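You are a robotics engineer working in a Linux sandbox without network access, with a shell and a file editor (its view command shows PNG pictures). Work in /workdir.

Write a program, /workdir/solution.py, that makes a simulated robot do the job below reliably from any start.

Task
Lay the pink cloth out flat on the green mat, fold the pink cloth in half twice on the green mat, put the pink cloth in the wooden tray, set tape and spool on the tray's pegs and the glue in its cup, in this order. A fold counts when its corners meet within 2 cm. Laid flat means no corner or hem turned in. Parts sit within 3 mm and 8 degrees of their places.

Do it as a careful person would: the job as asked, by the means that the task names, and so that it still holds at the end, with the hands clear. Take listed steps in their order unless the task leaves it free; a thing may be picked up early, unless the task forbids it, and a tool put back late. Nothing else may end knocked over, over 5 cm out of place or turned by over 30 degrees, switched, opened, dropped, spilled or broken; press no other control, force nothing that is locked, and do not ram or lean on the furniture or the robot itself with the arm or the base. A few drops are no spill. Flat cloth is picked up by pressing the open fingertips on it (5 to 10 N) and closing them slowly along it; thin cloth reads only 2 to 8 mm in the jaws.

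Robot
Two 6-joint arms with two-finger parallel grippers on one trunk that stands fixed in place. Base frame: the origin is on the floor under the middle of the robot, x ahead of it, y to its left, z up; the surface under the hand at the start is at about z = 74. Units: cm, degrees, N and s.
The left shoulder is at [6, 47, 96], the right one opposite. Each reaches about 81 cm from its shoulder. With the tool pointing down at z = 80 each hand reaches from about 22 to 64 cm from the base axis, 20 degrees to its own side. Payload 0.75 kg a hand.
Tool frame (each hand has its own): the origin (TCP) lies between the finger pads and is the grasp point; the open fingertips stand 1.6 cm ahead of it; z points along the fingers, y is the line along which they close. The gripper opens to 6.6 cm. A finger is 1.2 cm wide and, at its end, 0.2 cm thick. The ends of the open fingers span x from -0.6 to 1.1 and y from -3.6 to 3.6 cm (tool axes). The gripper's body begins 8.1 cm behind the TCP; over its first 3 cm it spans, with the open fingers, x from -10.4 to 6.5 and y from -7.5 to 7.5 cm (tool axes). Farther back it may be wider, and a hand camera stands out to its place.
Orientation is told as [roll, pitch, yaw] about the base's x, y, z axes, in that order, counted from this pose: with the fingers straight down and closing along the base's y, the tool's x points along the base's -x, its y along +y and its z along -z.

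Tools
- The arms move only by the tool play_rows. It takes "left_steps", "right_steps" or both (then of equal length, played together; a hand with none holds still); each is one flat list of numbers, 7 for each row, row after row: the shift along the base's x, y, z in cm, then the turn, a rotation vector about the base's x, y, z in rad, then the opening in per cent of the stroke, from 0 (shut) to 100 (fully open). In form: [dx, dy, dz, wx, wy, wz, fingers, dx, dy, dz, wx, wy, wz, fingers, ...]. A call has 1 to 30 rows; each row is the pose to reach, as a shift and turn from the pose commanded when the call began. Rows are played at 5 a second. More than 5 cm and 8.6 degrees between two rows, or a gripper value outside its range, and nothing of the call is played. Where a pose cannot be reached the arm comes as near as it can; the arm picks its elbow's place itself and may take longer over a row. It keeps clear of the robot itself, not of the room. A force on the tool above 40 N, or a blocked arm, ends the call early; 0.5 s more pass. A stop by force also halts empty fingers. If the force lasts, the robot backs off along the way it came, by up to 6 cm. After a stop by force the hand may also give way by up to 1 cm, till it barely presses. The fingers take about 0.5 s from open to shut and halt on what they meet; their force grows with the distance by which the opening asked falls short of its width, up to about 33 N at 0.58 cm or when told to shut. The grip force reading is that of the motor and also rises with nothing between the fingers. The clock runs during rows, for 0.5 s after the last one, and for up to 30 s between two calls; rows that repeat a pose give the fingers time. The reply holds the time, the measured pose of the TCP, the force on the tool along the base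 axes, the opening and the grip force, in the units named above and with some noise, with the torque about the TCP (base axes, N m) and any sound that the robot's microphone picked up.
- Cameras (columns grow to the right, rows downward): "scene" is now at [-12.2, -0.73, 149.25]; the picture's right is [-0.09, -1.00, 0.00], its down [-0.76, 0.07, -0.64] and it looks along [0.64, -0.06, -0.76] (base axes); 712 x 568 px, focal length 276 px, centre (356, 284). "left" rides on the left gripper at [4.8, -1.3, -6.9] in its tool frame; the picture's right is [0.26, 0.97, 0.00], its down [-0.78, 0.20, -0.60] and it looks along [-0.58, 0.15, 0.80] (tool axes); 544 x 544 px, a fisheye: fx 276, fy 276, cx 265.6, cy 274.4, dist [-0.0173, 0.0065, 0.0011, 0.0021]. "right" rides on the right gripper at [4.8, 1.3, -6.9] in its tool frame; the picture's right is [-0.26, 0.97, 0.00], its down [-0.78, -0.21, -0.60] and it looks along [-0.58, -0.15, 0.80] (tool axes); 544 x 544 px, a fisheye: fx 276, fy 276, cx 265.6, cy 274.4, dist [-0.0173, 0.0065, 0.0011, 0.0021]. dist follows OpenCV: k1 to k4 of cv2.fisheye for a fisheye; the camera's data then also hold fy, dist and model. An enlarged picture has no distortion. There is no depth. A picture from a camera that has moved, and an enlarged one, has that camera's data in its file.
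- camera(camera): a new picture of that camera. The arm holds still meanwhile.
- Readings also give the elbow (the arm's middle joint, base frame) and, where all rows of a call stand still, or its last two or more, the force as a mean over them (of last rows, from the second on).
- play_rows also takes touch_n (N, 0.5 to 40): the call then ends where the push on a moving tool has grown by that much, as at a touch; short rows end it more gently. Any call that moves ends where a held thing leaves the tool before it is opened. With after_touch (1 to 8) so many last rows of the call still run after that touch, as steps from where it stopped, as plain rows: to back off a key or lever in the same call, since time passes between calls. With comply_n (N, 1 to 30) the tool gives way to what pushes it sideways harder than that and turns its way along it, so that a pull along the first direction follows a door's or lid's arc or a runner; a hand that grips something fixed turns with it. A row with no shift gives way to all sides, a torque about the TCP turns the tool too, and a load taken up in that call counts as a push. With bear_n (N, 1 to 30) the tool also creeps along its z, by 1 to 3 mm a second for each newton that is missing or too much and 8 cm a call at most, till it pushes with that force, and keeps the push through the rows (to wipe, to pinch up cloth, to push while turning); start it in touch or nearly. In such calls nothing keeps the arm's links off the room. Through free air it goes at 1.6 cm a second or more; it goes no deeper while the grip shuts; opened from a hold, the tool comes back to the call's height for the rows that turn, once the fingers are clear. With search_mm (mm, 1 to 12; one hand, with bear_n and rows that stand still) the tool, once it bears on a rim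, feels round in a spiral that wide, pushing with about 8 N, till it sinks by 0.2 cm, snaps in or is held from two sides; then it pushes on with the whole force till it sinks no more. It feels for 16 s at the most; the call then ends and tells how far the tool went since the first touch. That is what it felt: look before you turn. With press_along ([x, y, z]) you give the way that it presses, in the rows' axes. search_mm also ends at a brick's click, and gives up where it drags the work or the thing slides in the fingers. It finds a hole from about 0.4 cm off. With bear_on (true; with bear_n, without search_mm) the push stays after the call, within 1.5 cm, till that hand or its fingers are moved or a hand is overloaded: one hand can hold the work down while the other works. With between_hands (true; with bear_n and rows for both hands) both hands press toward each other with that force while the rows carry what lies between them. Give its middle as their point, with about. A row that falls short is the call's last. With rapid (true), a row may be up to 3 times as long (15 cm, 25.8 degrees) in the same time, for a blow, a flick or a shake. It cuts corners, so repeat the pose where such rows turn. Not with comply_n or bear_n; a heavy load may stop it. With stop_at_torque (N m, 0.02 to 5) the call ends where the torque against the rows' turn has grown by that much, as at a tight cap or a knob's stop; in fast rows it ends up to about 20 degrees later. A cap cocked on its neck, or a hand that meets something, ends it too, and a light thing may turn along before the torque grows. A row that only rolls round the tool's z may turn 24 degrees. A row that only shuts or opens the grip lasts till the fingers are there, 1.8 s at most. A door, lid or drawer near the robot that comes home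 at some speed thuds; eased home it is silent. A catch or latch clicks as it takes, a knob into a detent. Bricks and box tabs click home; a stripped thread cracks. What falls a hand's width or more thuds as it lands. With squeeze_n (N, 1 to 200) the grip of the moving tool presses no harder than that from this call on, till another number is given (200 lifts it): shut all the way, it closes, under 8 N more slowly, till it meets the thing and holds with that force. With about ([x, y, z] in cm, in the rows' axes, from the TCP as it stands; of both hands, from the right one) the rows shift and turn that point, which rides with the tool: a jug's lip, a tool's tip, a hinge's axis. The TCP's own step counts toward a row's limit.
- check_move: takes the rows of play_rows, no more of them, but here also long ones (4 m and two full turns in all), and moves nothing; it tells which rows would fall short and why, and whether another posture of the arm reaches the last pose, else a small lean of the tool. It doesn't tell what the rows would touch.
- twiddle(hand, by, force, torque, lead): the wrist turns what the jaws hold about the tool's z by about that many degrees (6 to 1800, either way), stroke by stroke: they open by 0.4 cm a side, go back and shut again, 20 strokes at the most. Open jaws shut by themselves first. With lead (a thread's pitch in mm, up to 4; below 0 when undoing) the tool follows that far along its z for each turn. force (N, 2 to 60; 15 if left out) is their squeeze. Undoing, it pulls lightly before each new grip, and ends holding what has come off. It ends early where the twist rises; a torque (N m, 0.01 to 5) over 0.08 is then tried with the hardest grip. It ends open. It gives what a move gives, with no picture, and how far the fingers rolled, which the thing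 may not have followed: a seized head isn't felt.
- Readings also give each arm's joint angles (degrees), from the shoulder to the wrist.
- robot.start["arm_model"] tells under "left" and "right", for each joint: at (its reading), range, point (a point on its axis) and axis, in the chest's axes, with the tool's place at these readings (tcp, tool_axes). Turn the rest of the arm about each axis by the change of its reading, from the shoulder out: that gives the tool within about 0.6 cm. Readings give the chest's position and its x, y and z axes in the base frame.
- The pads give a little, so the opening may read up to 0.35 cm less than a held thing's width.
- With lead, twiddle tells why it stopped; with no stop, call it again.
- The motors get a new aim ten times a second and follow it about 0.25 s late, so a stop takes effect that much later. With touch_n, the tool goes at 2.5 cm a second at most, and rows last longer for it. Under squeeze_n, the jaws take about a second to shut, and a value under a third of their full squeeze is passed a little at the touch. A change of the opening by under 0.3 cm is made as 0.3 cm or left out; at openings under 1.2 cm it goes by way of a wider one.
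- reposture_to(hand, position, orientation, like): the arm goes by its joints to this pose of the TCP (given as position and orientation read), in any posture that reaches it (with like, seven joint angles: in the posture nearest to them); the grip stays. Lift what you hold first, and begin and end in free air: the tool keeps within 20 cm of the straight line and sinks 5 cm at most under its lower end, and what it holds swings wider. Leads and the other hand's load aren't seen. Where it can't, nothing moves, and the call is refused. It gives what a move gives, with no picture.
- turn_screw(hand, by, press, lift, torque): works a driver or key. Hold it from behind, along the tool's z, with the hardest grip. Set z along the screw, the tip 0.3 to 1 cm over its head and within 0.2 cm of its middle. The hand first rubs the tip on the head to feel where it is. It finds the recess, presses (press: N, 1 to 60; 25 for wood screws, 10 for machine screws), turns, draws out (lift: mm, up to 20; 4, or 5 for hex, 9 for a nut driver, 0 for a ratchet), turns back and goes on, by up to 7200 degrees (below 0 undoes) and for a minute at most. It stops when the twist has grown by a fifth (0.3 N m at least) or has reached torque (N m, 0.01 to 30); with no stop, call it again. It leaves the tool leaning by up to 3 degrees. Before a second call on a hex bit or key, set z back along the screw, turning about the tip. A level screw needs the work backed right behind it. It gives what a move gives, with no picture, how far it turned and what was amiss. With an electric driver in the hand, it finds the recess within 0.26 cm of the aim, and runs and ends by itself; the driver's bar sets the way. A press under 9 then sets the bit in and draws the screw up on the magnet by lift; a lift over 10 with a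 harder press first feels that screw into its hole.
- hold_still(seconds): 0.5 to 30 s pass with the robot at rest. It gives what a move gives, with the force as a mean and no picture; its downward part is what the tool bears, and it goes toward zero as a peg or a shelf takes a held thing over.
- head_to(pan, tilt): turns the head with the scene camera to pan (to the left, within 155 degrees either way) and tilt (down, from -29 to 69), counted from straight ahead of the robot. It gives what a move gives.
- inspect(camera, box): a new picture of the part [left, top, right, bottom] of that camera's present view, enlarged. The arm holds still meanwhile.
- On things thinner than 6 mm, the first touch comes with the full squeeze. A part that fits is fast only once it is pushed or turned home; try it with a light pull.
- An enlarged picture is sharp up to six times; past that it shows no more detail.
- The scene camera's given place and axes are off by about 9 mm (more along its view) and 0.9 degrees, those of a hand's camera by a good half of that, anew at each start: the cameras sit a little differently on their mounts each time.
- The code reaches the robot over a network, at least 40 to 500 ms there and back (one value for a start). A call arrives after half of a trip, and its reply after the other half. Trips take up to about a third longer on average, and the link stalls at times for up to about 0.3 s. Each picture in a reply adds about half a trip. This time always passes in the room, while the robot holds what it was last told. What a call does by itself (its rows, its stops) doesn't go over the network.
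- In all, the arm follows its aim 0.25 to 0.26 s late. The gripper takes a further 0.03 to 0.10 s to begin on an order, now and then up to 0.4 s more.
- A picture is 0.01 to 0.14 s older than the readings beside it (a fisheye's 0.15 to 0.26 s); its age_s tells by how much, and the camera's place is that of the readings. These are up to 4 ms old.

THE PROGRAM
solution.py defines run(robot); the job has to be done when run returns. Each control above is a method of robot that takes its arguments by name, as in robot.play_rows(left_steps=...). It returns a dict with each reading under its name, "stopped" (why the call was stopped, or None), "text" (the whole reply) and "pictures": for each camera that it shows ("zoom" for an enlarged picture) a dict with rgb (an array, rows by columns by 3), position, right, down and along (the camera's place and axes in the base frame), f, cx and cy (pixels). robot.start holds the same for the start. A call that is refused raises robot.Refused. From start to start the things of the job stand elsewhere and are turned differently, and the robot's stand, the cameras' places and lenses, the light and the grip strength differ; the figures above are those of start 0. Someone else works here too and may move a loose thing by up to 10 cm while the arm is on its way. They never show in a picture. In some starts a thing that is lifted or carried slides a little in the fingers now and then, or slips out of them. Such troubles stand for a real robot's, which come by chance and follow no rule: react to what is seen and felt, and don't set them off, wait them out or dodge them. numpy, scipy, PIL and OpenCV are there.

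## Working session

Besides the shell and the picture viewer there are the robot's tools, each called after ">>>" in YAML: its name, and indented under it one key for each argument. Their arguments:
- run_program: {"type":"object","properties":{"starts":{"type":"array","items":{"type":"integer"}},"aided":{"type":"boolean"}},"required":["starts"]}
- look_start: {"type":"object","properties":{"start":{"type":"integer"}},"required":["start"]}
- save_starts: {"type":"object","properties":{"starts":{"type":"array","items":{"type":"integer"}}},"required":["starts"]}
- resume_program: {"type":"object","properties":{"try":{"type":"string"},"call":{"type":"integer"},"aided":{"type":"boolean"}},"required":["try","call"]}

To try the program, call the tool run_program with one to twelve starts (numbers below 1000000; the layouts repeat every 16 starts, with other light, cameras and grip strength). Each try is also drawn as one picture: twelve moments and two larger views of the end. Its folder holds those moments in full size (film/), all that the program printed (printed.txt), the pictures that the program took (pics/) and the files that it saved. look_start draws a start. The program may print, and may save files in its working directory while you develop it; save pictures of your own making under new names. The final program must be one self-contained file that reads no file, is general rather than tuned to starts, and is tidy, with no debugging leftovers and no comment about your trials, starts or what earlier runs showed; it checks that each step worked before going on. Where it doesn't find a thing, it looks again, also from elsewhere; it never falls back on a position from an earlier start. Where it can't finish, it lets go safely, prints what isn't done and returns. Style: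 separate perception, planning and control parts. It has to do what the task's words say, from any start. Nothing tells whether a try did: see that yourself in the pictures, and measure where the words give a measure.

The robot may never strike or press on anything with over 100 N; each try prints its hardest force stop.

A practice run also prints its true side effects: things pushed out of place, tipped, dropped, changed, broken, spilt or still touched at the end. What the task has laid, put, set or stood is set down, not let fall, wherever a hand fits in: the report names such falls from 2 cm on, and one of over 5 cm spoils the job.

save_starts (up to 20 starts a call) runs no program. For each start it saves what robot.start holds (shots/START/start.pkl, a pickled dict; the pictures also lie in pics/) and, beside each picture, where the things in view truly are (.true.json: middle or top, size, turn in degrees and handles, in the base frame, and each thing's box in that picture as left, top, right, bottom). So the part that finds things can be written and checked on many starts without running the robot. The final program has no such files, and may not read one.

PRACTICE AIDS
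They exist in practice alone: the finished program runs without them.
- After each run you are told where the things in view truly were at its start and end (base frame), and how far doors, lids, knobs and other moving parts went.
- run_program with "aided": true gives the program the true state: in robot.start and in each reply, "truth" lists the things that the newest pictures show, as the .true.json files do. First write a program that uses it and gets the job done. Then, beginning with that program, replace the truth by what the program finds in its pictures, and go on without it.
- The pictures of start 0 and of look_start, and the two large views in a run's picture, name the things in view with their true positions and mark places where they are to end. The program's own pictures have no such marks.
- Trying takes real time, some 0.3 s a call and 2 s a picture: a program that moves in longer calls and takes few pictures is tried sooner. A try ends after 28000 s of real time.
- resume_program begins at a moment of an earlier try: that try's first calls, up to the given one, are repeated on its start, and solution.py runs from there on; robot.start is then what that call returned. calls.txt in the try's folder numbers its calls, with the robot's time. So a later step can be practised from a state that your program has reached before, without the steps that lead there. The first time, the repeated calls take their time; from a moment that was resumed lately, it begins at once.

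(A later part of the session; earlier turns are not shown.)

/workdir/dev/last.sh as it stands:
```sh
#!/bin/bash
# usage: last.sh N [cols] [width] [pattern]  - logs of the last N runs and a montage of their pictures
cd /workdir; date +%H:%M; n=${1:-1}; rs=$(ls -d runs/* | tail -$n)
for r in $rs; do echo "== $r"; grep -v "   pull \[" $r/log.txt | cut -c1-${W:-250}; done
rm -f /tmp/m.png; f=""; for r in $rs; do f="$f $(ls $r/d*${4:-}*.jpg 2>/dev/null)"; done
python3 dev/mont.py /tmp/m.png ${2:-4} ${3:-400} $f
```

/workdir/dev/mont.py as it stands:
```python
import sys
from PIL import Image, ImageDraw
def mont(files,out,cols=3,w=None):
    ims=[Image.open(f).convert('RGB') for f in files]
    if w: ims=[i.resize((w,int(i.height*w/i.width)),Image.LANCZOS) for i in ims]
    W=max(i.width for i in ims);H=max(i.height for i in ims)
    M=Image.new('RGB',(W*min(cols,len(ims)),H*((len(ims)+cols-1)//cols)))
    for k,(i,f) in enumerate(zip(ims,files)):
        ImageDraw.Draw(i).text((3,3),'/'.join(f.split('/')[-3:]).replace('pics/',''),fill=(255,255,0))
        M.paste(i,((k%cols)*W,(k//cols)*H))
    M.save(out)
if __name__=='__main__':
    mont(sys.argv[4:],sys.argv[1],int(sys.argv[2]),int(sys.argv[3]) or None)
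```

>>> resume_program:
  try: "081_start7"
  call: 104
  aided: true

```text
start 7: the program ran to its end; ended at 271 s after 49 calls; force stops 0; side effects: none; picture: runs/093_start7/film.png
truly, at the start (base frame, cm): pink cloth middle [47.5, 32.1, 76.5], its own corners [[36.7, 33.5, 74.3], [43.6, 27.7, 74.1], [43.6, 23.8, 74.6], [50.9, 37.3, 74.1]], 20% lying open; green mat top [49.0, -10.0, 74.2], turned -90.0 degrees; wooden tray top [56.0, -47.0, 74.5], turned -90.0 degrees; narrow green tape roll middle [29.9, -39.7, 74.8], turned -175.0 degrees; copper wire spool middle [30.6, -46.9, 76.0], turned 172.0 degrees; small white glue bottle middle [30.0, -54.9, 78.7], turned -167.0 degrees; wooden tray middle [51.5, -47.0, 75.7], turned -90.0 degrees
truly, at the end (base frame, cm): pink cloth middle [53.2, -2.2, 75.2], its own corners [[39.8, 3.0, 75.7], [43.4, 5.5, 74.3], [49.6, 0.9, 75.0], [47.5, -4.4, 74.3]], 34% lying open; green mat top [49.0, -10.0, 74.2], turned -90.0 degrees; wooden tray top [56.0, -47.0, 74.5], turned -90.0 degrees; narrow green tape roll middle [29.9, -39.7, 74.8], turned -175.0 degrees; copper wire spool middle [30.6, -46.9, 76.0], turned 172.0 degrees; small white glue bottle middle [30.0, -54.9, 78.7], turned -167.0 degrees; wooden tray middle [51.5, -47.0, 75.7], turned -90.0 degrees
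```

```bash
cd /workdir && dev/last.sh 1 4 400
```

```text
01:11
== runs/093_start7
[1 217s] bar(w)
[2 217s]   look d001_scene.jpg cover 0.49 [[29.6, 4.6, 74.3], [29.9, 5.0, 74.3], [64.5, 2.9, 74.7], [63.5, 1.8, 75.4]] 0.49
[3 217s]   TC start L [ 1.   1.1 -0.7] R [0.3 0.4 0. ] A-B [34.25 -2.45  0.75] gap 34.9 at [64.15  4.79  0.4 ] [array([32.2, 43.1, 28.3]), array([ 32.5, -43.4,  28.4])] [0.0, 0.0]
[6 228s]     pressed [('right', array([46.86, -7.17, 75.25]), [-6.2, -4.2, 7.2])]
[7 229s] scooped [0.87 3.65 0.86] 0.26
[8 229s]   TC scooped L [ 1.1  1.2 -0.5] R [0.4 0.3 0. ] A-B [33.95 -2.75  0.75] gap 34.8 at [63.95  4.49  0.5 ] [array([32.2, 43.1, 28.5]), array([46.8, -7.1,  0.8])] [0.0, 0.26]
[10 231s]   TC tent L [ 1.1  1.2 -0.4] R [0.5 0.3 0. ] A-B [32.9  -3.95  0.7 ] gap 33.9 at [63.15  1.49  0.5 ] [array([32.2, 43.1, 28.5]), array([46.2, -8.6,  5.2])] [0.0, 0.23]
[11 231s]   look d003_scene.jpg cover 0.38 [[29.8, 2.8, 74.3], [30.3, 3.1, 74.3], [63.5, -0.4, 74.8], [62.4, -1.6, 75.2]] 0.43
[11 231s] N [46.88  3.8 ] M [ 45.98 -10.77] corners [[ 64.46   2.16]
 [ 29.24   4.62]
 [ 28.68 -12.21]
 [ 61.45  -8.78]]
[17 240s]   TC in L [ 1.1  1.2 -0.4] R [0.7 0.2 0. ] A-B [32.6 -4.   0.7] gap 33.7 at [63.15  1.29  0.5 ] [array([46.4, -0.6,  2. ]), array([46.1, -8.6,  5.3])] [5.04, 0.23]
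[20 242s]   TC shut L [ 1.1  1.2 -0.4] R [0.7 0.2 0. ] A-B [32.5 -4.1  0.7] gap 33.6 at [63.15  1.19  0.5 ] [array([46.8,  0.9,  1.1]), array([46.1, -8.7,  5.3])] [0.13, 0.23]
[22 242s] span 9.61
[25 247s]   TC hang L [2.2 4.8 3. ] R [2.2 2.2 4.4] A-B [ 5.5 -0.3  0.9] gap 9.5 at [51.55  1.99  6.  ] [array([46.1,  2. , 20.6]), array([46.2, -9.9, 20.5])] [0.13, 0.26]
[28 250s]   TC start L [1.3 5.2 3. ] R [2.1 3.2 4.9] A-B [ 4.5  -0.4   0.95] gap 8.8 at [39.65  2.59  5.4 ] [array([35.1,  2.9, 20.2]), array([35.8, -9.4, 20.1])] [0.13, 0.31]
[31 252s]   TC a 0.00 L [1.2 4.3 2.8] R [1.7 3.7 2.8] A-B [5.15 0.1  0.1 ] gap 8.3 at [39.55  2.59  2.9 ] [array([35.2,  3. , 17.8]), array([35.8, -9.4, 17.7])] [0.13, 0.31]
[33 254s]   TC a 0.35 L [3.1 4.7 1.3] R [4.8 3.5 1.3] A-B [ 6.75 -0.2   0.  ] gap 11.5 at [45.05  2.59  1.3 ] [array([41.9,  3.2, 16.1]), array([42.3, -9.1, 16.1])] [0.13, 0.31]
[35 256s]   TC a 0.70 L [4.3 4.8 0. ] R [5.  2.9 0. ] A-B [8.35 0.05 0.  ] gap 13.6 at [48.35  2.69  0.  ] [array([47.2,  3. , 13.5]), array([47.4, -9.3, 13.5])] [0.13, 0.31]
[38 259s]   TC a 1.05 L [2.9 2.4 0.9] R [4.2 2.9 0. ] A-B [ 8.05 -0.95  0.45] gap 11.8 at [47.35  0.69  0.9 ] [array([51. ,  3.2,  8.9]), array([51.1, -9.1,  9. ])] [0.13, 0.31]
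[40 260s]   TC a 1.37 L [5.1 4.2 1. ] R [ 3.4  2.9 -0.3] A-B [ 9.45 -0.25  0.35] gap 14.1 at [49.55  2.79  1.  ] [array([53.1,  3.1,  4.2]), array([53.4, -9.3,  4.2])] [0.13, 0.31]
[42 262s]   TC end L [5.2 4.3 0.8] R [ 3.3  2.8 -0.3] A-B [ 9.55 -0.15  0.25] gap 14.2 at [49.65  2.99  0.8 ] [array([53.4,  3.2,  1.5]), array([53.6, -9.2,  1.6])] [0.13, 0.31]
[47 270s]   TC free L [2.1 5.3 0.7] R [ 3.6  2.5 -1.4] A-B [ 6.95 -6.   -0.35] gap 10.8 at [49.25  2.79  0.7 ] [array([33.2, 43.1, 29.2]), array([ 33.2, -42.8,  29.1])] [1.53, 1.51]
[49 270s]   look d013_scene.jpg cover 0.34 [[39.8, 3.0, 75.7], [43.4, 5.5, 74.3], [49.6, 0.9, 75.0], [47.5, -4.4, 74.3]] 0.34
[49 270s]   folded? 2 flaw 10.90 cover 0.344 sides [21.2  11.76 28.18 28.4 ] diag [25.37 35.53] dents [0.65 1.72 1.52 1.66] cham [1.22 2.2  0.87 6.3 ] ext 19.5 TRUE gap 10.8 rel [[-1.2, -4.7, 1.4], [2.4, -2.2, 0.0], [8.6, -6.8, 0.7], [6.5, -12.1, 0.0
[49 270s] real time 123
```

View /tmp/m.png

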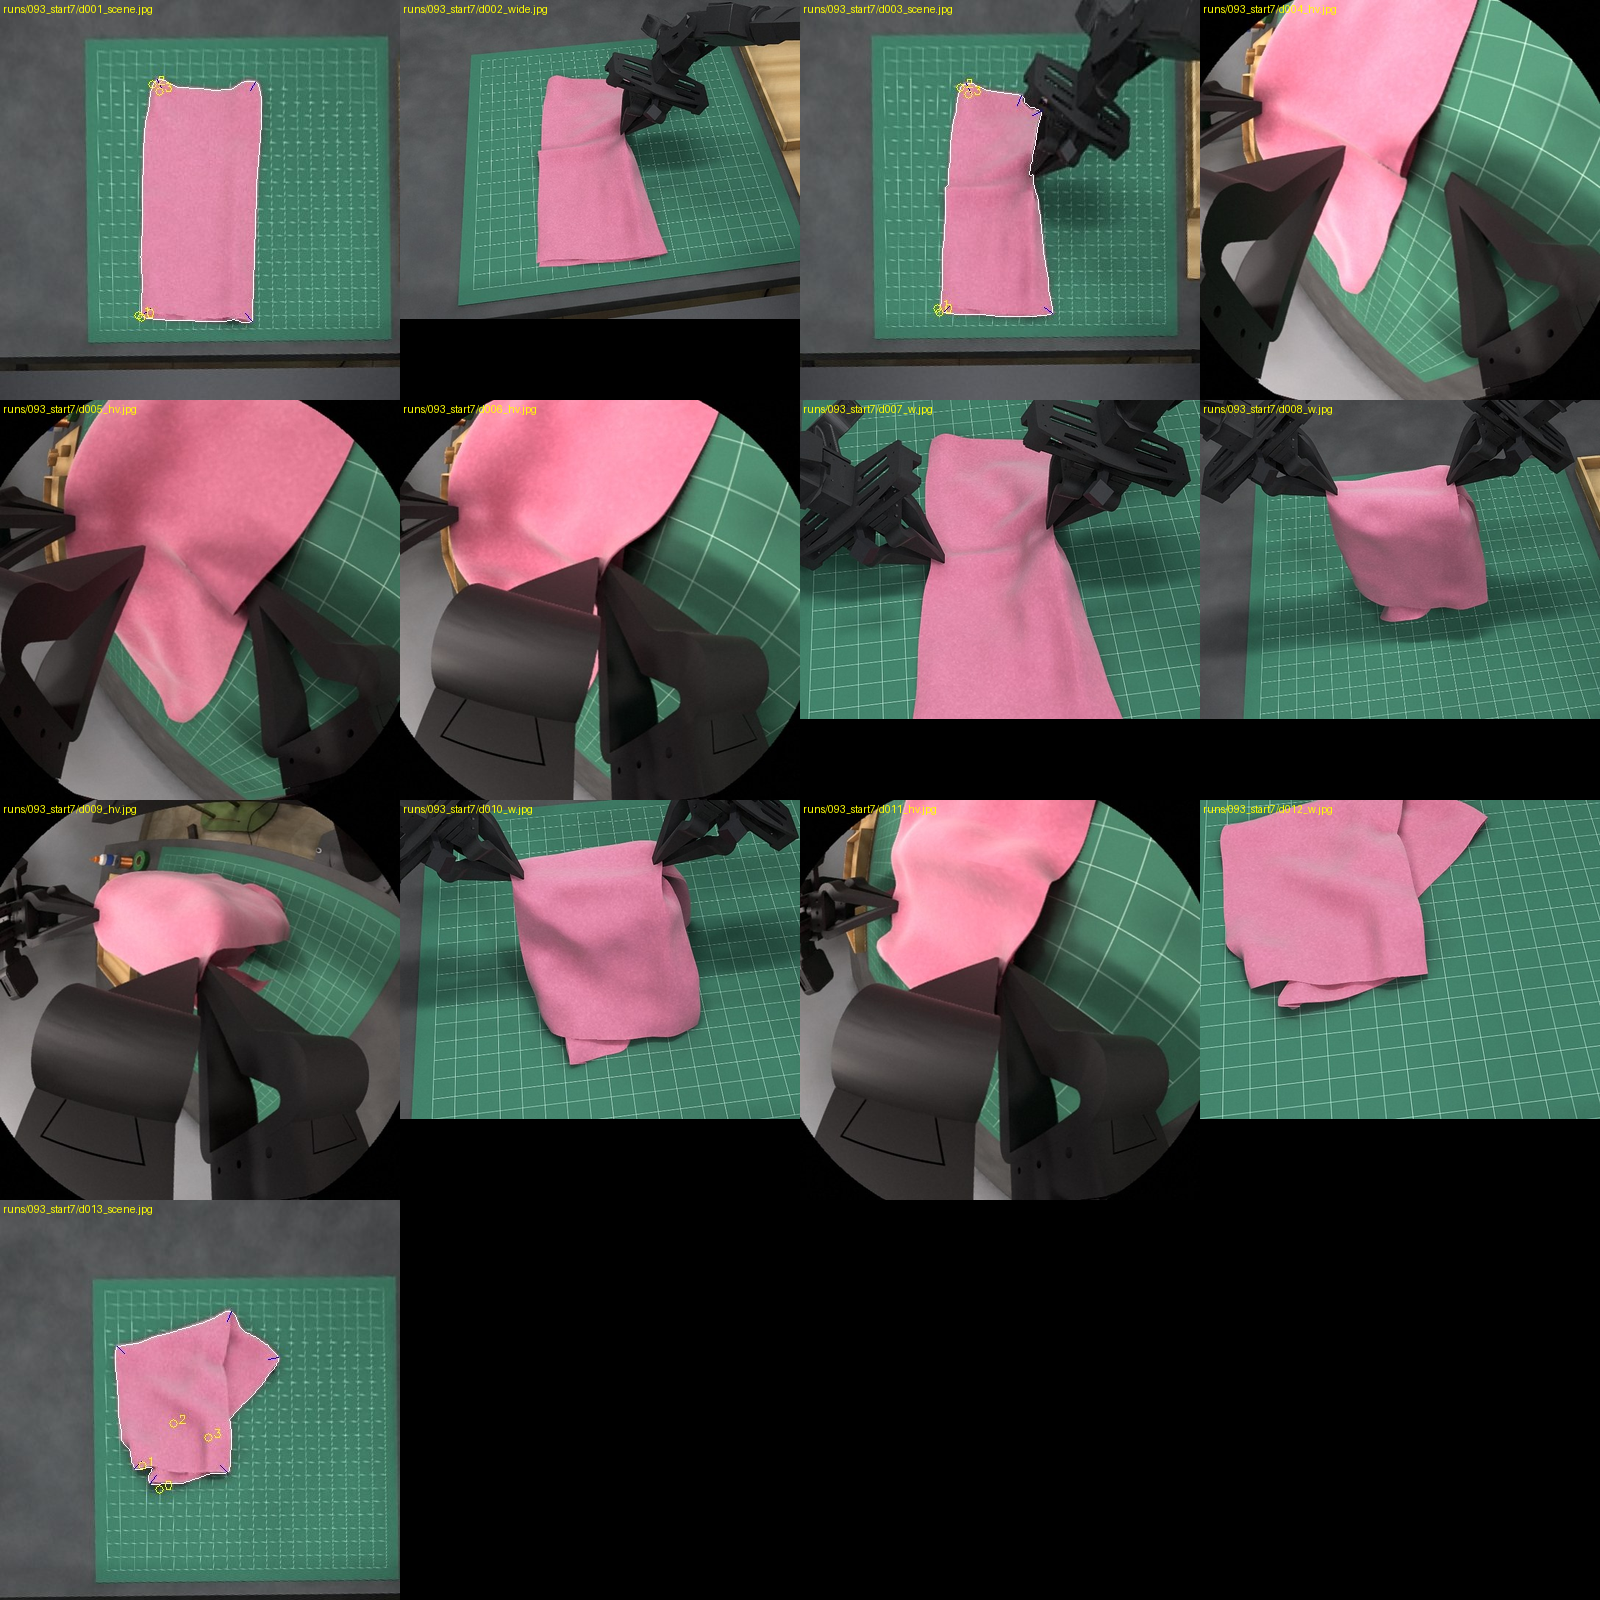

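```bash
cd /workdir && for r in $(ls -d runs/0[5-8]*); do echo "$r $(head -1 $r/log.txt | cut -c1-170)"; done; grep -n "^def " dev/r4.py dev/r5.py dev/r6.py dev/r7.py dev/r9.py dev/r10.py | cut -c1-200
```

```text
runs/050_start3 [1 259s] fin(w), closeups(w), iron(w), fin(w), closeups(w), iron(w, 8.0), fin(w)
runs/051_start3 [1 259s] sc(w,37,(50,),(2.2,)), sc(w,42,(58,),(2.2,),1.0), sc(w,47,(20,55,55),(0.6,1.4,2.6)), sc(w,52,(40,),(2.2,),4.0), fin(w)
runs/052_start3 [1 259s] sc(w,35,(48,48),(0.4,2.2),5.0), sc(w,39,(48,48),(0.4,2.2),10.0), sc(w,43,(20,55,55),(0.6,1.4,2.6),5.0), sc(w,47,(38,38),(0.4,2.2),5.0), sc(w,51,(58,58),(0.4,2.2)
runs/053_start7 [1 152s] f1(w)
runs/054_start7 [1 152s] f1(w,stretch=1.5,inset=2.5)
runs/055_start7 [1 152s] (fin(w), relay(w), relay(w, d=8.0, pics=False), relay(w, d=5.0, width=4.0, pics=False), closeups(w))
runs/056_start7 [1 152s] (relay2(w), drag(w), relay2(w, d=8.0, lean=20), drag(w), relay2(w, d=5.0, width=4.0), drag(w), closeups(w))
runs/057_start7 [1 152s] (relay3(w), drag(w), relay3(w, d=5.0, width=4.0), drag(w, D=11), relay3(w, d=4.0, width=4.0), drag(w, D=10), closeups(w))
runs/058_start7 [1 152s] niptest(w, [("left",1,0,dict(corner=True,squeeze=2)), ("left",1,0,dict(corner=True,squeeze=2,wait=20)), ("left",1,0,dict(corner=True,squeeze=2,wait=20)), ("left"
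runs/059_start7 [1 152s] niptest(w, [("left",0,0,dict(corner=True,squeeze=2)), ("left",0,0,dict(corner=True,squeeze=2,wait=20)), ("left",0,0,dict(corner=True,squeeze=2,wait=20)), ("left"
runs/060_start7 [1 152s] relay4(w), relay4(w, k=1), relay4(w)
runs/061_start7 [1 152s] relay4(w, s=3.5), relay4(w, s=3.5, k=1), relay4(w, s=3.5)
runs/062_start7 [1 152s] niptest(w, [("left",0,3.6,dict()), ("left",0,3.6,dict()), ("left",0,1.5,dict()), ("left",0,1.5,dict())]), relay4(w), relay4(w,s=3.5)
runs/063_start7 [1 152s] relay4(w,k=1,s=2.0), relay4(w,k=1,s=3.5), relay4(w,k=1,s=2.0,low=1.6,side=1.0), relay4(w,k=1,s=3.0,low=3.5,side=2.0,draw=5.0)
runs/064_start3 [1 259s] fin(w), pats(w, (1,2,3), [(4.5,0),(3.8,4.5),(3.0,0),(2.6,3.0),(1.6,0)])
runs/065_start7 [1 152s] f1(w,stretch=1.5,inset=2.5,pics=False), tent(w)
runs/066_start7 [1 152s] relay5(w,k=3), relay5(w,k=1), relay5(w,k=3,pressed=False,low=2.0,fwd=3.0)
runs/067_start7 [1 152s] relay5(w), relay5(w,width=5.0), relay5(w,pressed=False,low=2.0,fwd=3.0)
runs/068_start7 [1 152s] relay6(w), pull(w), relay6(w,step=2.5), pull(w), relay6(w,d=7.0,width=4.0), pull(w)
runs/069_start7 [1 195s] f2(w,"plain",inset=2.3,force=8.0)
runs/070_start7 [1 195s] f2(w,"ridge")
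runs/071_start7 [1 195s] f2(w,"doze")
runs/072_start7 [1 195s] bench(w,[("right",(37.5,-9),0,4.0,6,18-2),("right",(37.8,-14),0,4.0,14,7),("right",(38.0,-19),0,4.0,22,7),("right",(43,-19),0,6.0,10,16),("right",(43,-11),0,6.0,
runs/073_start7 [1 195s] doze(w)
runs/074_start7 [1 152s] f1(w) or f2(w)
runs/075_start7 [1 152s] g1(w)
runs/076_start7 [1 152s] g1(w,path="arc",drag=0.5,roll=45.0,low=1.5)
runs/077_start7 [1 152s] g1(w,drag=9.0,roll=50.0,crease=33.0,low=1.5)
runs/078_start7 [1 195s] pd(w,[("left",(37,8),(-2,0),1.0,0.0,0.0),("left",(35,8),(0,2),1.0,0.0,0.0),("left",(35,8),(-2,0),1.0,3.0,0.0),("left",(34,8),(0,2),5.0,0.0,0.0),("right",(41,-19)
runs/079_start7 [1 72s] f2(w)
runs/080_start7 [1 196s] f2(w)
runs/081_start7 [1 196s] rot(w)
runs/082_start7 [1 217s] f2(w)
runs/083_start7 [1 217s] f2(w,regrip=False)
runs/084_start7 [1 217s] shapes(w,[(9,[[0,0,4],[0,0,8]]),(6,[[0,0,4],[0,0,8]]),(3,[[0,0,6],[0,3,12]])])
runs/085_start7 [1 217s] over(w),under(w,[(2.5,45,3.5,2.8,False)])
runs/086_start7 [1 217s] over(w,3.4),under(w,[(3,45,3.5,2.8,False),(3,30,3.5,2.8,False),(8,18,3.5,2.8,False)])
runs/087_start7 [1 217s] trace_(w)
runs/088_start7 [1 217s] e1(w)
runs/089_start7 [1 217s] ruck2(w)
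dev/r4.py:2:def edge_pinch(arm, point, inward, width=6.0, off=0.6, side=None):
dev/r4.py:12:def fold_path(w, targets, apex, roll=0.0, z=1.0):
dev/r4.py:21:def both(rig, *shifts, **k):
dev/r4.py:24:def fold1(w, kind, inset=1.8, width=6.0):
dev/r4.py:60:def tilted(arm, middle, heading, tilt, swing, width):
dev/r4.py:64:def sheet(w):
dev/r4.py:68:def inboard(w, inset=8.0, width=6.0, roll=0.0, z=1.5):
dev/r4.py:80:def diag_pinch(arm, corner, inward, width):
dev/r4.py:83:def layfold(w, width=5.0):
dev/r4.py:97:def twist(w, width=5.0):
dev/r4.py:106:def hv(rig, side, name="hv"):
dev/r4.py:110:def study(w, width=6.0, inset=1.8):
dev/r4.py:123:def gaps():
dev/r4.py:127:def mid1(w, inset=1.6, end=47.0, roll=30.0, drag=6.0):
dev/r4.py:146:def mid2(w, drag=6.0, roll=30.0, force=8.0, shift=0.0):
dev/r4.py:159:def bar(rig):
dev/r4.py:166:def go2(rig, *steps, **k):
dev/r4.py:169:def mid2b(w, head=180.0, tilt=-15.0, force=8.0, inset=(1.8, 1.8), way=120.0, end=(46.0, -4.0), drag=6.0, roll=25.0):
dev/r4.py:183:def xpin(arm, point, inward, depth, off=0.8):
dev/r4.py:186:def flip2(w, depth=5.4, force=8.0, s="right", apex=10.0, roll=0.0, z=1.5, shift=0.0, pics=False):
dev/r4.py:202:def study2(w, inset=1.0, force=8.0, width=6.0, tilt=0.0, s="right", ops=(4.0, 2.0, 1.0, 0.0), **k):
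dev/r4.py:212:def scoop(w, roll=45.0, force=5.0, width=3.0, inset=2.0, steps=(2.0, 2.0, 2.0)):
dev/r4.py:225:def scoop1(w, s, point, way, roll=35.0, width=3.5, run=4.0, force=2.0, front=1, pics=True, rise=0.0):
dev/r4.py:240:def flip3(w, inset=3.0, s="right"):
dev/r4.py:248:def carry(w, u=0.5, roll=40.0, run=4.5, rise=0.0, drag=6.0, s="right"):
dev/r4.py:259:def run(robot):
dev/r5.py:2:def edge_pinch(arm, point, inward, width=6.0, off=0.6, side=None):
dev/r5.py:12:def both(rig, *shifts, **k):
dev/r5.py:15:def tilted(arm, middle, heading, tilt, swing, width):
dev/r5.py:19:def sheet(w):
dev/r5.py:23:def hv(rig, side, name="hv"):
dev/r5.py:27:def gaps():
dev/r5.py:31:def bar(rig):
dev/r5.py:38:def go2(rig, *steps, **k):
dev/r5.py:41:def xpin(arm, point, inward, depth, off=0.8):
dev/r5.py:44:def scoop1(w, s, point, way, roll=35.0, width=3.5, run=4.0, force=2.0, front=1, pics=True, rise=0.0):
dev/r5.py:60:def mid1(w, inset=1.6, end=37.0, yl=7.0, roll=30.0, drag=5.0):
dev/r5.py:75:def wide(rig, name="wide", c=(42.0, 0.0), half=(20.0, 26.0)):
dev/r5.py:78:def scoop2(w, s, point, way, roll=35.0, tilt=20.0, width=3.5, run=4.0, force=2.0, front=-1):
dev/r5.py:86:def aimed(p, fingers, closing):
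dev/r5.py:91:def peel(w, inset=2.2, h=11.0, move=(3.0, 2.0), **k):
dev/r5.py:107:def layfold(w, x0=31.0, y=-3.0, tl=20.0, tr=40.0, roll=25.0):
dev/r5.py:122:def mid1r(w, inset=1.6, m1=(44.5, -14.0), way=180.0, roll=30.0, drag=4.5):
dev/r5.py:137:def strip(w):
dev/r5.py:142:def ridge(w, inset=0.9, tilt=25.0, hs=((3, 0), (6, 0), (9, 0))):
dev/r5.py:150:def fold2(w, inset=0.9, h=7.5, tl=28.0, zl=0.8, along=14.0, way=160.0, end=(41.0, -11.0), drag=5.0, roll=25.0, pics=False, skew=0.0, top=17.5, stretch=0.0, speed=2.0):
dev/r5.py:178:def carry(w, z=7.0, roll=40.0, run=4.5, tray=(55.7, -45.1), over=1.0):
dev/r5.py:190:def gaps2(w):
dev/r5.py:193:def run(robot):
dev/r6.py:2:def hv(rig, side, name="hv"):
dev/r6.py:6:def wide(rig, name="wide", c=(45.0, -5.0), half=(24.0, 24.0), h=10.0):
dev/r6.py:9:def hem_pinch(arm, outline, corner, along, inward, width, inset):
dev/r6.py:21:def relay(w, width=4.6, inset=0.9, xn=29.5, y=-5.5, x0=69.0, zl=3.5, pull=1.0, pics=False, speed=2.5, force=3.0, stretch=False, out=1.0):
dev/r6.py:51:def tip_pinch(arm, c, depth, off=1.0):
dev/r6.py:56:def relay2(w, depth=3.2, xn=29.5, y=-5.5, x0=69.0, zl=2.5, pics=False, speed=2.5, diag=0.0, on=3.0):
dev/r6.py:79:def drag(w, which, shift, inset=2.5, out=1.0, force=3.0, width=1.5):
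dev/r6.py:89:def relay3(w, kind, size=4.2, xn=30.0, y=-3.0, x0=74.0, zl=2.5, pics=False, speed=2.5, tilt=30.0, slide=0.3):
dev/r6.py:120:def fin(w):
dev/r6.py:123:def run(robot):
dev/r7.py:2:def hv(rig, side, name="hv"):
dev/r7.py:5:def wide(rig, name="wide", c=(45.0, -5.0), half=(24.0, 24.0), h=10.0):
dev/r7.py:8:def fin(w):
dev/r7.py:11:def touch(rig, side, xy, heading, width, tilt=None):
dev/r7.py:18:def hold(rig, side, xy, force=5.0):
dev/r7.py:22:def wipe(rig, side, xy, inward, force=3.0, depth=7.0, width=0.0):
dev/r7.py:31:def iron(w, force=3.0, depth=7.0, width=0.0):
dev/r7.py:38:def closeups(w):
dev/r7.py:43:def run(robot):
dev/r7.py:47:def blade(arm, point, way, roll, width, front, z=0.0, tilt=0.0):
dev/r7.py:53:def sc(w, x, rolls, runs, force=2.0, width=6.6, speed=0.6, gap=1.3, tilt=0.0, s="left"):
dev/r7.py:66:def tc(rig, text, save=True):
dev/r7.py:72:def f1(w, inset=1.6, width=6.0, force=6.0, drag=6.0, roll=28.0, stretch=0.0, pics=True, way=1.0):
dev/r9.py:2:def hv(rig, side, name="hv"):
dev/r9.py:5:def wide(rig, name="wide", c=(45.0, -5.0), half=(24.0, 24.0), h=10.0):
dev/r9.py:8:def fin(w):
dev/r9.py:11:def touch(rig, side, xy, heading, width, tilt=None):
dev/r9.py:18:def hold(rig, side, xy, force=5.0):
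dev/r9.py:22:def wipe(rig, side, xy, inward, force=3.0, depth=7.0, width=0.0):
dev/r9.py:31:def iron(w, force=3.0, depth=7.0, width=0.0):
dev/r9.py:38:def closeups(w):
dev/r9.py:43:def run(robot):
dev/r9.py:47:def blade(arm, point, way, roll, width, front, z=0.0, tilt=0.0):
dev/r9.py:53:def sc(w, x, rolls, runs, force=2.0, width=6.6, speed=0.6, gap=1.3, tilt=0.0, s="left"):
dev/r9.py:66:def tc(rig, text, save=True):
dev/r9.py:72:def f1(w, inset=1.6, width=6.0, force=6.0, drag=6.0, roll=28.0, stretch=0.0, pics=True, way=1.0):
dev/r9.py:91:def tc2(rig, text, save=False):
dev/r9.py:100:def tent(w, inset=0.9, hs=(6, 10, 14), width=6.0):
dev/r9.py:110:def f2(w, how, inset=2.0, h=11.0, far=12.0, force=6.0, stretch=1.5, drag=6.0, pics=True):
dev/r10.py:2:def hv(rig, side, name="hv"):
dev/r10.py:5:def wide(rig, name="wide", c=(45.0, -5.0), half=(24.0, 24.0), h=10.0):
dev/r10.py:8:def tc2(rig, text, save=False):
dev/r10.py:17:def bench(w, tests):
dev/r10.py:32:def run(robot):
dev/r10.py:36:def doze(w, off=1.0, width=6.6, share=0.5, force=6.0, inset=0.9, drag=4.0, pics=True):
dev/r10.py:58:def tc(rig, text, save=True):
dev/r10.py:64:def f1(w, inset=2.5, drag=4.0, roll=28.0, stretch=1.5, crease=35.0, y=-5.5):
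dev/r10.py:77:def astride(rig, side, place, force, back):
dev/r10.py:84:def f2(w, h=8.0, push=4.2, inset=2.5, force=3.0, regrip=True, drag=6.0, pull=0.0, stretch=1.0):
dev/r10.py:115:def land(rig, places, tol=0.12):
dev/r10.py:126:def g1(w, inset=2.5, drag=4.0, roll=28.0, stretch=1.5, crease=35.0, y=-5.5, way=1.0, path="slope", low=1.1, force=6.0, bias=0.0):
dev/r10.py:149:def pd(w, tests):
```

```bash
cd /workdir && sed -n 17,56p dev/r10.py; sed -n 149,159p dev/r10.py; for r in 069 071 072 073 078; do echo == $r; cut -c1-330 runs/${r}_start7/log.txt | grep -v "pull \["; done
```

```text
def bench(w, tests):
    rig = w.rig
    for side, xy, heading, width, force, rows in tests:
        pin = pinch_at(rig.arms[side], np.array(xy, float), heading, width)
        rig.go(side, rig.place(side).at_height(max(rig.tips(side)[2], MAT_Z + 5)), pin.place.moved(4 * UP), pin.place.moved(0.6 * UP), opening=width, settle=1)
        P = dict(bear_n=force, press_along=[0, 0, -1])
        rig.fingers([side], *[width] * 12, *np.linspace(width, 0, rows + 1)[1:], 0, 0, **P)
        a = rig.width(side), rig.reply[side + "_wrist_force"]
        rig.go(side, rig.place(side).moved(1.5 * UP), speed=1.5, settle=1); b = rig.width(side)
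        print("BENCH", side, xy, "tilt", pin.place.tilt, width, force, rows, a, b)
        rig.go(side, pin.place.moved(0.4 * UP), speed=1.0)
        rig.fingers([side], *[0.0] * 8, *np.linspace(0, width + 0.3 * (width < 6), 8), bear_n=4.0, press_along=[0, 0, -1])
        rig.go(side, rig.place(side).moved(4 * UP))
    rig.park(*SIDES); tc2(rig, "after", True)

def run(robot):
    q = open("/workdir/dev/queue").read().strip().split("\n"); open("/workdir/dev/queue", "w").write("\n".join(q[1:]))
    rig = _restore(robot, "049"); w = Spreader(rig); print(q[0]); eval(q[0])

def doze(w, off=1.0, width=6.6, share=0.5, force=6.0, inset=0.9, drag=4.0, pics=True):
    rig = w.rig; sh = Sheet(w.look(), rig.mat); M = sh.edge_middle(3); N = sh.edge_middle(1); along = unit(M - N)
    tc2(rig, "strip")
    left = pinch_at(rig.arms["left"], N + (width / 2 - off) * along, bearing(along) - 90.0, width)._replace(slide=share * width * along)
    rig.go("left", left.place.moved(8 * UP), opening=width); rig.pinch({"left": left}, force); hv(rig, "left")
    rig.go("left", rig.place("left").moved(at(0.0 * along, 2.0))._replace(roll=28.0), speed=1.5, settle=1); tc2(rig, "left up", pics); hv(rig, "left")
    pin = pinch_at(rig.arms["right"], M - inset * along, bearing(along), 6.0)
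    rig.go("right", pin.place.moved(8 * UP), opening=6.0); rig.pinch({"right": pin}, force)
    tc2(rig, "held", pics)
    pair = Pair(rig); pair.tilts = {s: rig.aim[s].tilt for s in SIDES}; pair.span += 1.0
    extra = 28.0 * toward(pair.way + 180.0)
    def P(m, z, way, lean=np.zeros(2), up=2.5):
        a, b = pair.places(m, z, way, lean), pair.places(m, z + up, way, lean + extra); return {"left": b["left"], "right": a["right"]}
    pair.follow(P(pair.middle, 9.0, pair.way), speed=2.5, settle=1); tc2(rig, "9 up", pics)
    pair.follow(P(pair.middle, 18.0, pair.way), speed=2.5, settle=3); tc2(rig, "hang", pics)
    back = toward(pair.way - 90.0); end = np.array([44.5, -14.0]); lean = 28.0 * back
    pair.follow(P(end + (14.5 + drag) * back, 17.0, pair.way), speed=2.5, settle=3)
    pair.follow(P(end + (drag + 1.5) * back, 3.8, pair.way, lean, 1.5), P(end, 1.3, pair.way, lean, 0.5), speed=2.0, settle=1); tc2(rig, "end")
    rig.fingers(SIDES, 3.0)
    pair.follow(*[{s: rig.place(s).moved(at(-2.5 * back, rise)) for s in SIDES} for rise in (2.5, 8.0)], speed=1.5)
    rig.park(*SIDES); tc2(rig, "free", True); Sheet(w.look(), rig.mat).flaw_as_folded(2)
def pd(w, tests):
    rig = w.rig; tc2(rig, "before")
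    for side, xy, move, force, width, roll in tests:
        pin = pinch_at(rig.arms[side], np.array(xy, float), rig.arms[side].azimuth(xy), width); place = pin.place._replace(roll=roll)
        rig.go(side, rig.place(side).at_height(max(rig.tips(side)[2], MAT_Z + 5)), place.moved(4 * UP), place.moved(0.7 * UP), opening=width, settle=1)
        shares = np.r_[np.zeros(8), np.linspace(0, 1, 8)[1:], 1, 1]
        rig.play({side: np.c_[np.outer(shares, move), np.zeros((len(shares), 4)), np.full(len(shares), width)]}, bear_n=force, press_along=[0, 0, -1])
        print("PD", side, xy, move, force, width, "went", rig.tips(side) - place.p, rig.reply[side + "_wrist_force"])
        rig.go(side, rig.place(side).moved(4 * UP), rig.place(side).moved([0, 0, 12]))
        rig.table_view(np.array([42.0, -5.0]), (16.0, 20.0), 14.0); print("     ", _truth("pink cloth")["own_corners"])
    rig.park(*SIDES); tc2(rig, "after", True)
== 069
[1 195s] f2(w,"plain",inset=2.3,force=8.0)
[2 195s]   look d001_scene.jpg cover 0.47 [[34.9, 10.2, 75.0], [34.6, 8.7, 74.6], [39.0, -26.2, 74.8], [36.7, -24.1, 74.3]] 0.45
[3 195s]   TC strip L [0.3 1.5 0.4] R [-2.3  2.1 -0.5] L-R [-3.1  34.6   0.25] gap 36.6 at [34.55 12.09  0.7 ] [array([32.8, 43.2, 29.3]), array([ 32.9, -43.3,  28.9])] [2.5, 2.5]
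[7 212s]   pinch right [48.84 -5.39] head 4 tilt 2 swing 0.00 err [-0.19 -0.08  0.25] roll 1.2 w 0.31 F [-8.2, -6.5, 9.4]
[7 212s]   pinch left [37.18 -6.12] head 4 tilt 28 swing 0.00 err [0.28 0.02 0.16] roll -3.2 w 0.18 F [0.4, 4.2, 10.4]
[8 212s]   TC held L [0.4 1.6 0.4] R [-2.9  2.9 -0.6] L-R [-6.45 29.75  0.4 ] gap 32.9 at [33.05  8.59  0.9 ] [array([37.9, -6.1,  0.3]), array([48.8, -5.4,  0.2])] [0.18, 0.31]
[10 214s]   TC 11 up L [0.5 1.4 0.1] R [-3.3  3.  -0.5] L-R [-5.1 23.3  0.2] gap 26.3 at [35.45  6.29  0.5 ] [array([37.5, -5.3,  8. ]), array([48.8, -5. ,  9.4])] [0.18, 0.31]
[12 217s]   TC hang L [-5.6 -2.3  2.8] R [-6.3  3.   3.6] L-R [-2.85  4.75 -0.4 ] gap 10.5 at [36.35 -4.81  2.8 ] [array([38.1, -6.2, 19. ]), array([49.7, -5.3, 18.9])] [0.18, 0.31]
[15 224s]   TC end L [-8.1  0.   0.3] R [-9.  -2.1  0.9] L-R [-2.95  4.65 -0.3 ] gap 12.1 at [34.45  0.59  0.3 ] [array([ 37. , -13.8,   1.2]), array([ 48.8, -14.1,   1.3])] [0.18, 0.31]
[19 232s]   TC free L [-8.6  0.6  0.6] R [-10.   -1.5   0.9] L-R [-2.6   4.75 -0.35] gap 12.7 at [33.95  1.19  0.6 ] [array([30.9, 42.7, 26.4]), array([ 32.5, -43.1,  28.5])] [2.96, 3.02]
[20 232s]   look d006_scene.jpg cover 0.26 [[34.3, -0.7, 74.9], [42.9, -1.3, 74.3], [46.2, -5.0, 74.5], [36.2, -6.5, 75.4]] 0.26
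[20 232s]   folded? 2 flaw 4.73 cover 0.260 sides [22.23 15.93 15.51 19.97] diag [28.64 22.69] dents [1.   0.24 0.13 0.29] cham [2.97 0.2  0.83 0.21] ext 15.6 TRUE gap 12.7 rel [[-0.2, 0.4, 0.6], [8.4, -0.2, 0.0], [11.7, -3.9, 0.2], [1.7, -5.4, 1.1]]
[20 232s] real time 178
== 071
[1 195s] f2(w,"doze")
[2 195s]   look d001_scene.jpg cover 0.47 [[34.9, 10.2, 75.0], [34.6, 8.7, 74.6], [39.0, -26.2, 74.8], [36.7, -24.1, 74.3]] 0.45
[3 195s]   TC strip L [0.3 1.5 0.4] R [-2.3  2.1 -0.5] L-R [-3.1  34.6   0.25] gap 36.6 at [34.55 12.09  0.7 ] [array([32.8, 43.2, 29.3]), array([ 32.9, -43.3,  28.9])] [2.5, 2.5]
[6 207s]   pinch left [36.53 -6.15] head -87 tilt 14 swing 0.00 err [ 1.24 -0.41  0.08] roll 0.6 w 0.52 F [-8.8, 11.4, 7.8]
[10 218s]   pinch right [49.15 -5.4 ] head 3 tilt 4 swing 0.00 err [ 0.38 -0.62  0.17] roll 1.0 w 0.00 F [-8.1, -8.6, 9.4]
[11 218s]   TC held L [0.4 1.7 0.2] R [-3.   1.7 -0.5] L-R [-4.1  34.1  -0.05] gap 36.2 at [34.35 12.19  0.3 ] [array([36.4, -6.2,  0.4]), array([49.9, -6. ,  0.1])] [0.16, 0.0]
[13 220s]   TC 11 up L [-4.2 -5.4 -0.6] R [-9.  10.2 -0.7] L-R [-3.4  26.3   0.05] gap 34.6 at [29.65  4.99  0.1 ] [array([35.7, -6.3, 10.4]), array([50.5, -5.5, 10.1])] [0.16, 0.0]
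[15 223s]   TC hang L [ -5.4 -16.8   4.7] R [-8.5 18.9  6.6] L-R [-3.95 16.35 -0.65] gap 34.6 at [28.55 -6.31  5.7 ] [array([35.6, -6.5, 18.8]), array([50.6, -6.2, 18.3])] [0.16, 0.0]
[18 230s]   TC end L [ -4.8 -11.7  -0.8] R [-9.7 14.  -0.1] L-R [ 0.15 18.35 -0.45] gap 31.3 at [29.55 -2.51  0.3 ] [array([ 34.5, -14.2,   1. ]), array([ 49.9, -14.6,   1.3])] [0.16, 0.0]
[22 238s]   TC free L [ -4.1 -11.9  -0.4] R [-10.   13.4   0. ] L-R [ 0.35 18.65 -0.4 ] gap 31.4 at [30.15 -2.71  0.5 ] [array([33.2, 42.8, 30. ]), array([ 33.3, -43.1,  28.7])] [2.96, 2.99]
[23 238s]   look d006_scene.jpg cover 0.32 [[30.5, -4.6, 74.8], [34.6, 7.3, 75.2], [37.2, -24.0, 75.4], [27.2, -10.6, 75.4]] 0.32
[23 238s]   folded? 2 flaw 15.55 cover 0.324 sides [15.05 30.56  0.13 33.05] diag [33.03 30.64] dents [0.04 0.48 0.   1.79] cham [4.03 1.03 0.   0.  ] ext 21.8 TRUE gap 31.4 rel [[-3.3, -11.3, 0.5], [0.8, 0.6, 0.9], [3.4, -30.7, 1.1], [-6.6, -17.3, 1.1]]
[23 238s] real time 92
== 072
[1 195s] bench(w,[("right",(37.5,-9),0,4.0,6,18-2),("right",(37.8,-14),0,4.0,14,7),("right",(38.0,-19),0,4.0,22,7),("right",(43,-19),0,6.0,10,16),("right",(43,-11),0,6.0,18,7)]) or bench(w,[("left",(37.0,6),0,3.0,10,7),("left",(37.0,1),0,6.0,12,7),("left",(43.0,5),0,4.0,3,7)])
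[3 206s]    STOP stopped in row 23 (right hand): the held thing left the tool; the commanded pose is now the measured one
[4 208s] BENCH right (37.5, -9) tilt 0.00 4.00 6 16 (1.22, [-1.7, -2.5, 3.3]) 0.21
[10 224s] BENCH right (37.8, -14) tilt 0.00 4.00 14 7 (0.0, [-2.3, -2.3, 15.4]) 0.00
[16 239s] BENCH right (38.0, -19) tilt 0.00 4.00 22 7 (0.0, [-4.6, -5.4, 25.4]) 0.00
[22 260s] BENCH right (43, -19) tilt 0.00 6.00 10 16 (0.21, [-3.6, -3.1, 12.3]) 0.21
[28 280s] BENCH right (43, -11) tilt 0.00 6.00 18 7 (0.47, [-1.6, -2.7, 19.5]) 0.18
[33 289s]   TC after L [ 1.2  0.4 -0.6] R [-3.2  4.7 -0.8] L-R [-7.   31.85  0.1 ] gap 35.3 at [32.25  6.09  0.2 ] [array([32.8, 43.2, 27.4]), array([ 33.2, -42.9,  28.7])] [2.5, 6.01]
[36 305s] BENCH left (37.0, 6) tilt 0.00 3.00 10 7 (0.0, [-2.7, 3.3, 11.1]) 0.00
[42 325s] BENCH left (37.0, 1) tilt 0.00 6.00 12 7 (0.31, [-0.8, 2.5, 13.7]) 0.26
[48 347s] BENCH left (43.0, 5) tilt 0.00 4.00 3 7 (0.0, [-4.1, 5.2, 5.2]) 0.00
[53 357s]   TC after L [ 1.3  0.4 -0.8] R [-2.4  4.2 -0.9] L-R [-5.75 32.   -0.05] gap 34.9 at [31.65  9.19  0.  ] [array([32.9, 42.8, 29.1]), array([ 32.7, -43.2,  27. ])] [4.26, 6.01]
[53 357s] real time 394
== 073
[1 195s] doze(w)
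[2 195s]   look d001_scene.jpg cover 0.47 [[34.9, 10.2, 75.0], [34.6, 8.7, 74.6], [39.0, -26.2, 74.8], [36.7, -24.1, 74.3]] 0.45
[3 195s]   TC strip L [0.3 1.5 0.4] R [-2.3  2.1 -0.5] L-R [-3.1  34.6   0.25] gap 36.6 at [34.55 12.09  0.7 ] [array([32.8, 43.2, 29.3]), array([ 32.9, -43.3,  28.9])] [2.5, 2.5]
[7 208s]   pinch left [37.13 -6.11] head -87 tilt 16 swing 0.00 err [ 2.27 -0.5   0.07] roll 0.7 w 1.01 F [-7.8, 8.5, 7.8]
[10 210s]   TC left up L [0.1 1.6 0.2] R [-2.3  2.5 -0.3] L-R [-3.5  32.45  0.05] gap 34.8 at [33.65 10.39  0.3 ] [array([40.1, -6.1,  0.3]), array([ 32.8, -43.3,  28.9])] [1.01, 2.5]
[15 226s]   pinch right [50.24 -5.33] head 3 tilt 6 swing 0.00 err [0.31 0.03 0.18] roll 0.2 w 0.16 F [-9.1, -8.3, 8.9]
[16 226s]   TC held L [0.3 1.7 0.3] R [-1.8  2.1 -0.6] L-R [-5.05 32.4  -0.05] gap 34.8 at [34.05 10.69  0.4 ] [array([40.2, -6.2,  0.7]), array([51.1, -5.3,  0.1])] [1.01, 0.16]
[18 228s]   TC 9 up L [-1.3 -6.4 -1. ] R [-4.   9.7 -0.5] L-R [-4.95 24.85  0.25] gap 33.5 at [32.65  2.69  0.  ] [array([40.6, -6.1, 10.8]), array([51. , -4.9,  7.6])] [1.01, 0.16]
[20 230s]   TC hang L [ -7.8 -13.    6. ] R [-13.6  12.    8.7] L-R [-2.8  14.1  -0.45] gap 27.2 at [35.05 -5.11  6.9 ] [array([40.9, -5.7, 20.6]), array([51.6, -4.7, 17.7])] [1.04, 0.16]
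[23 235s]   TC end L [-8.2 -7.2 -0.1] R [-13.5   9.9  -0.1] L-R [-2.85 18.05  0.  ] gap 27.2 at [35.05  0.39  0.  ] [array([ 38.8, -14.1,   2.4]), array([ 50.1, -14.1,   2.1])] [1.04, 0.16]
[27 244s]   TC free L [-8.6 -7.3 -0.7] R [-13.5   9.8  -0.2] L-R [-3.05 18.05  0.35] gap 27.2 at [34.65  0.29  0.  ] [array([32.9, 42.9, 29.8]), array([ 33. , -42.9,  28.6])] [3.04, 2.96]
[28 244s]   look d009_scene.jpg cover 0.30 [[35.0, -1.6, 74.3], [43.6, 5.7, 75.0], [49.1, -20.9, 74.4], [35.6, -11.1, 74.2]] 0.30
[28 244s]   folded? 2 flaw 13.03 cover 0.302 sides [15.44 17.58 26.69 30.53] diag [30.51 30.68] dents [8.17 3.35 1.99 0.97] cham [ 2.85 -0.    1.47  4.12] ext 15.6 TRUE gap 27.2 rel [[-0.2, 0.0, 0.0], [8.4, 7.3, 0.7], [13.9, -19.3, 0.1], [0.4, -9.5, -0.1]]
[28 244s] real time 116
== 078
[1 195s] pd(w,[("left",(37,8),(-2,0),1.0,0.0,0.0),("left",(35,8),(0,2),1.0,0.0,0.0),("left",(35,8),(-2,0),1.0,3.0,0.0),("left",(34,8),(0,2),5.0,0.0,0.0),("right",(41,-19),(-2,0),1.0,0.0,0.0),("right",(39,-19),(0,-2),1.0,0.0,30.0)])
[2 195s]   TC before L [0.3 1.5 0.4] R [-2.3  2.1 -0.5] L-R [-3.1  34.6   0.25] gap 36.6 at [34.55 12.09  0.7 ] [array([32.8, 43.2, 29.3]), array([ 32.9, -43.3,  28.9])] [2.5, 2.5]
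[4 204s] PD left (37, 8) (-2, 0) 1.00 0.00 went [-2.03  0.25  0.18] [7.2, -6.8, 4.8]
[6 205s]       [[33.6, 10.2, 74.9], [33.3, 8.7, 74.6], [39.1, -26.2, 74.8], [36.7, -24.1, 74.3]]
[8 212s] PD left (35, 8) (0, 2) 1.00 0.00 went [-0.49  1.38  0.17] [4.2, -8.3, 4.9]
[10 214s]       [[33.6, 11.6, 74.9], [33.2, 10.0, 74.5], [38.4, -25.1, 74.8], [35.9, -23.1, 74.3]]
[12 220s] PD left (35, 8) (-2, 0) 1.00 3.00 went [-1.26  0.48  0.18] [6.3, -6.7, 5.5]
[14 222s]       [[32.1, 11.8, 74.9], [31.8, 10.2, 74.5], [38.4, -24.6, 74.8], [35.8, -22.8, 74.3]]
[16 228s] PD left (34, 8) (0, 2) 5.00 0.00 went [-0.46  1.65  0.16] [3.7, -8.8, 7.9]
[18 230s]       [[32.1, 13.5, 75.0], [31.6, 11.9, 74.6], [37.3, -23.1, 74.8], [34.8, -21.2, 74.3]]
[20 237s] PD right (41, -19) (-2, 0) 1.00 0.00 went [-2.14 -0.48  0.2 ] [7.3, 3.8, 5.8]
[22 239s]       [[32.1, 13.5, 75.1], [31.7, 11.9, 74.6], [35.8, -23.0, 74.7], [33.4, -20.7, 74.3]]
[24 246s] PD right (39, -19) (0, -2) 1.00 0.00 went [ 0.19 -1.53  0.25] [5.6, 3.8, 4.5]
[26 247s]       [[32.2, 13.5, 75.1], [31.7, 11.9, 74.6], [35.9, -23.2, 74.8], [33.5, -20.9, 74.3]]
[28 251s]   TC after L [0.5 1.6 0.5] R [-2.4  2.3 -0.5] L-R [-2.75 34.75  0.3 ] gap 36.9 at [31.85 15.39  0.8 ] [array([32.3, 43.1, 27.9]), array([ 33.1, -43.2,  28.2])] [0.0, 0.0]
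[28 251s] real time 75
```

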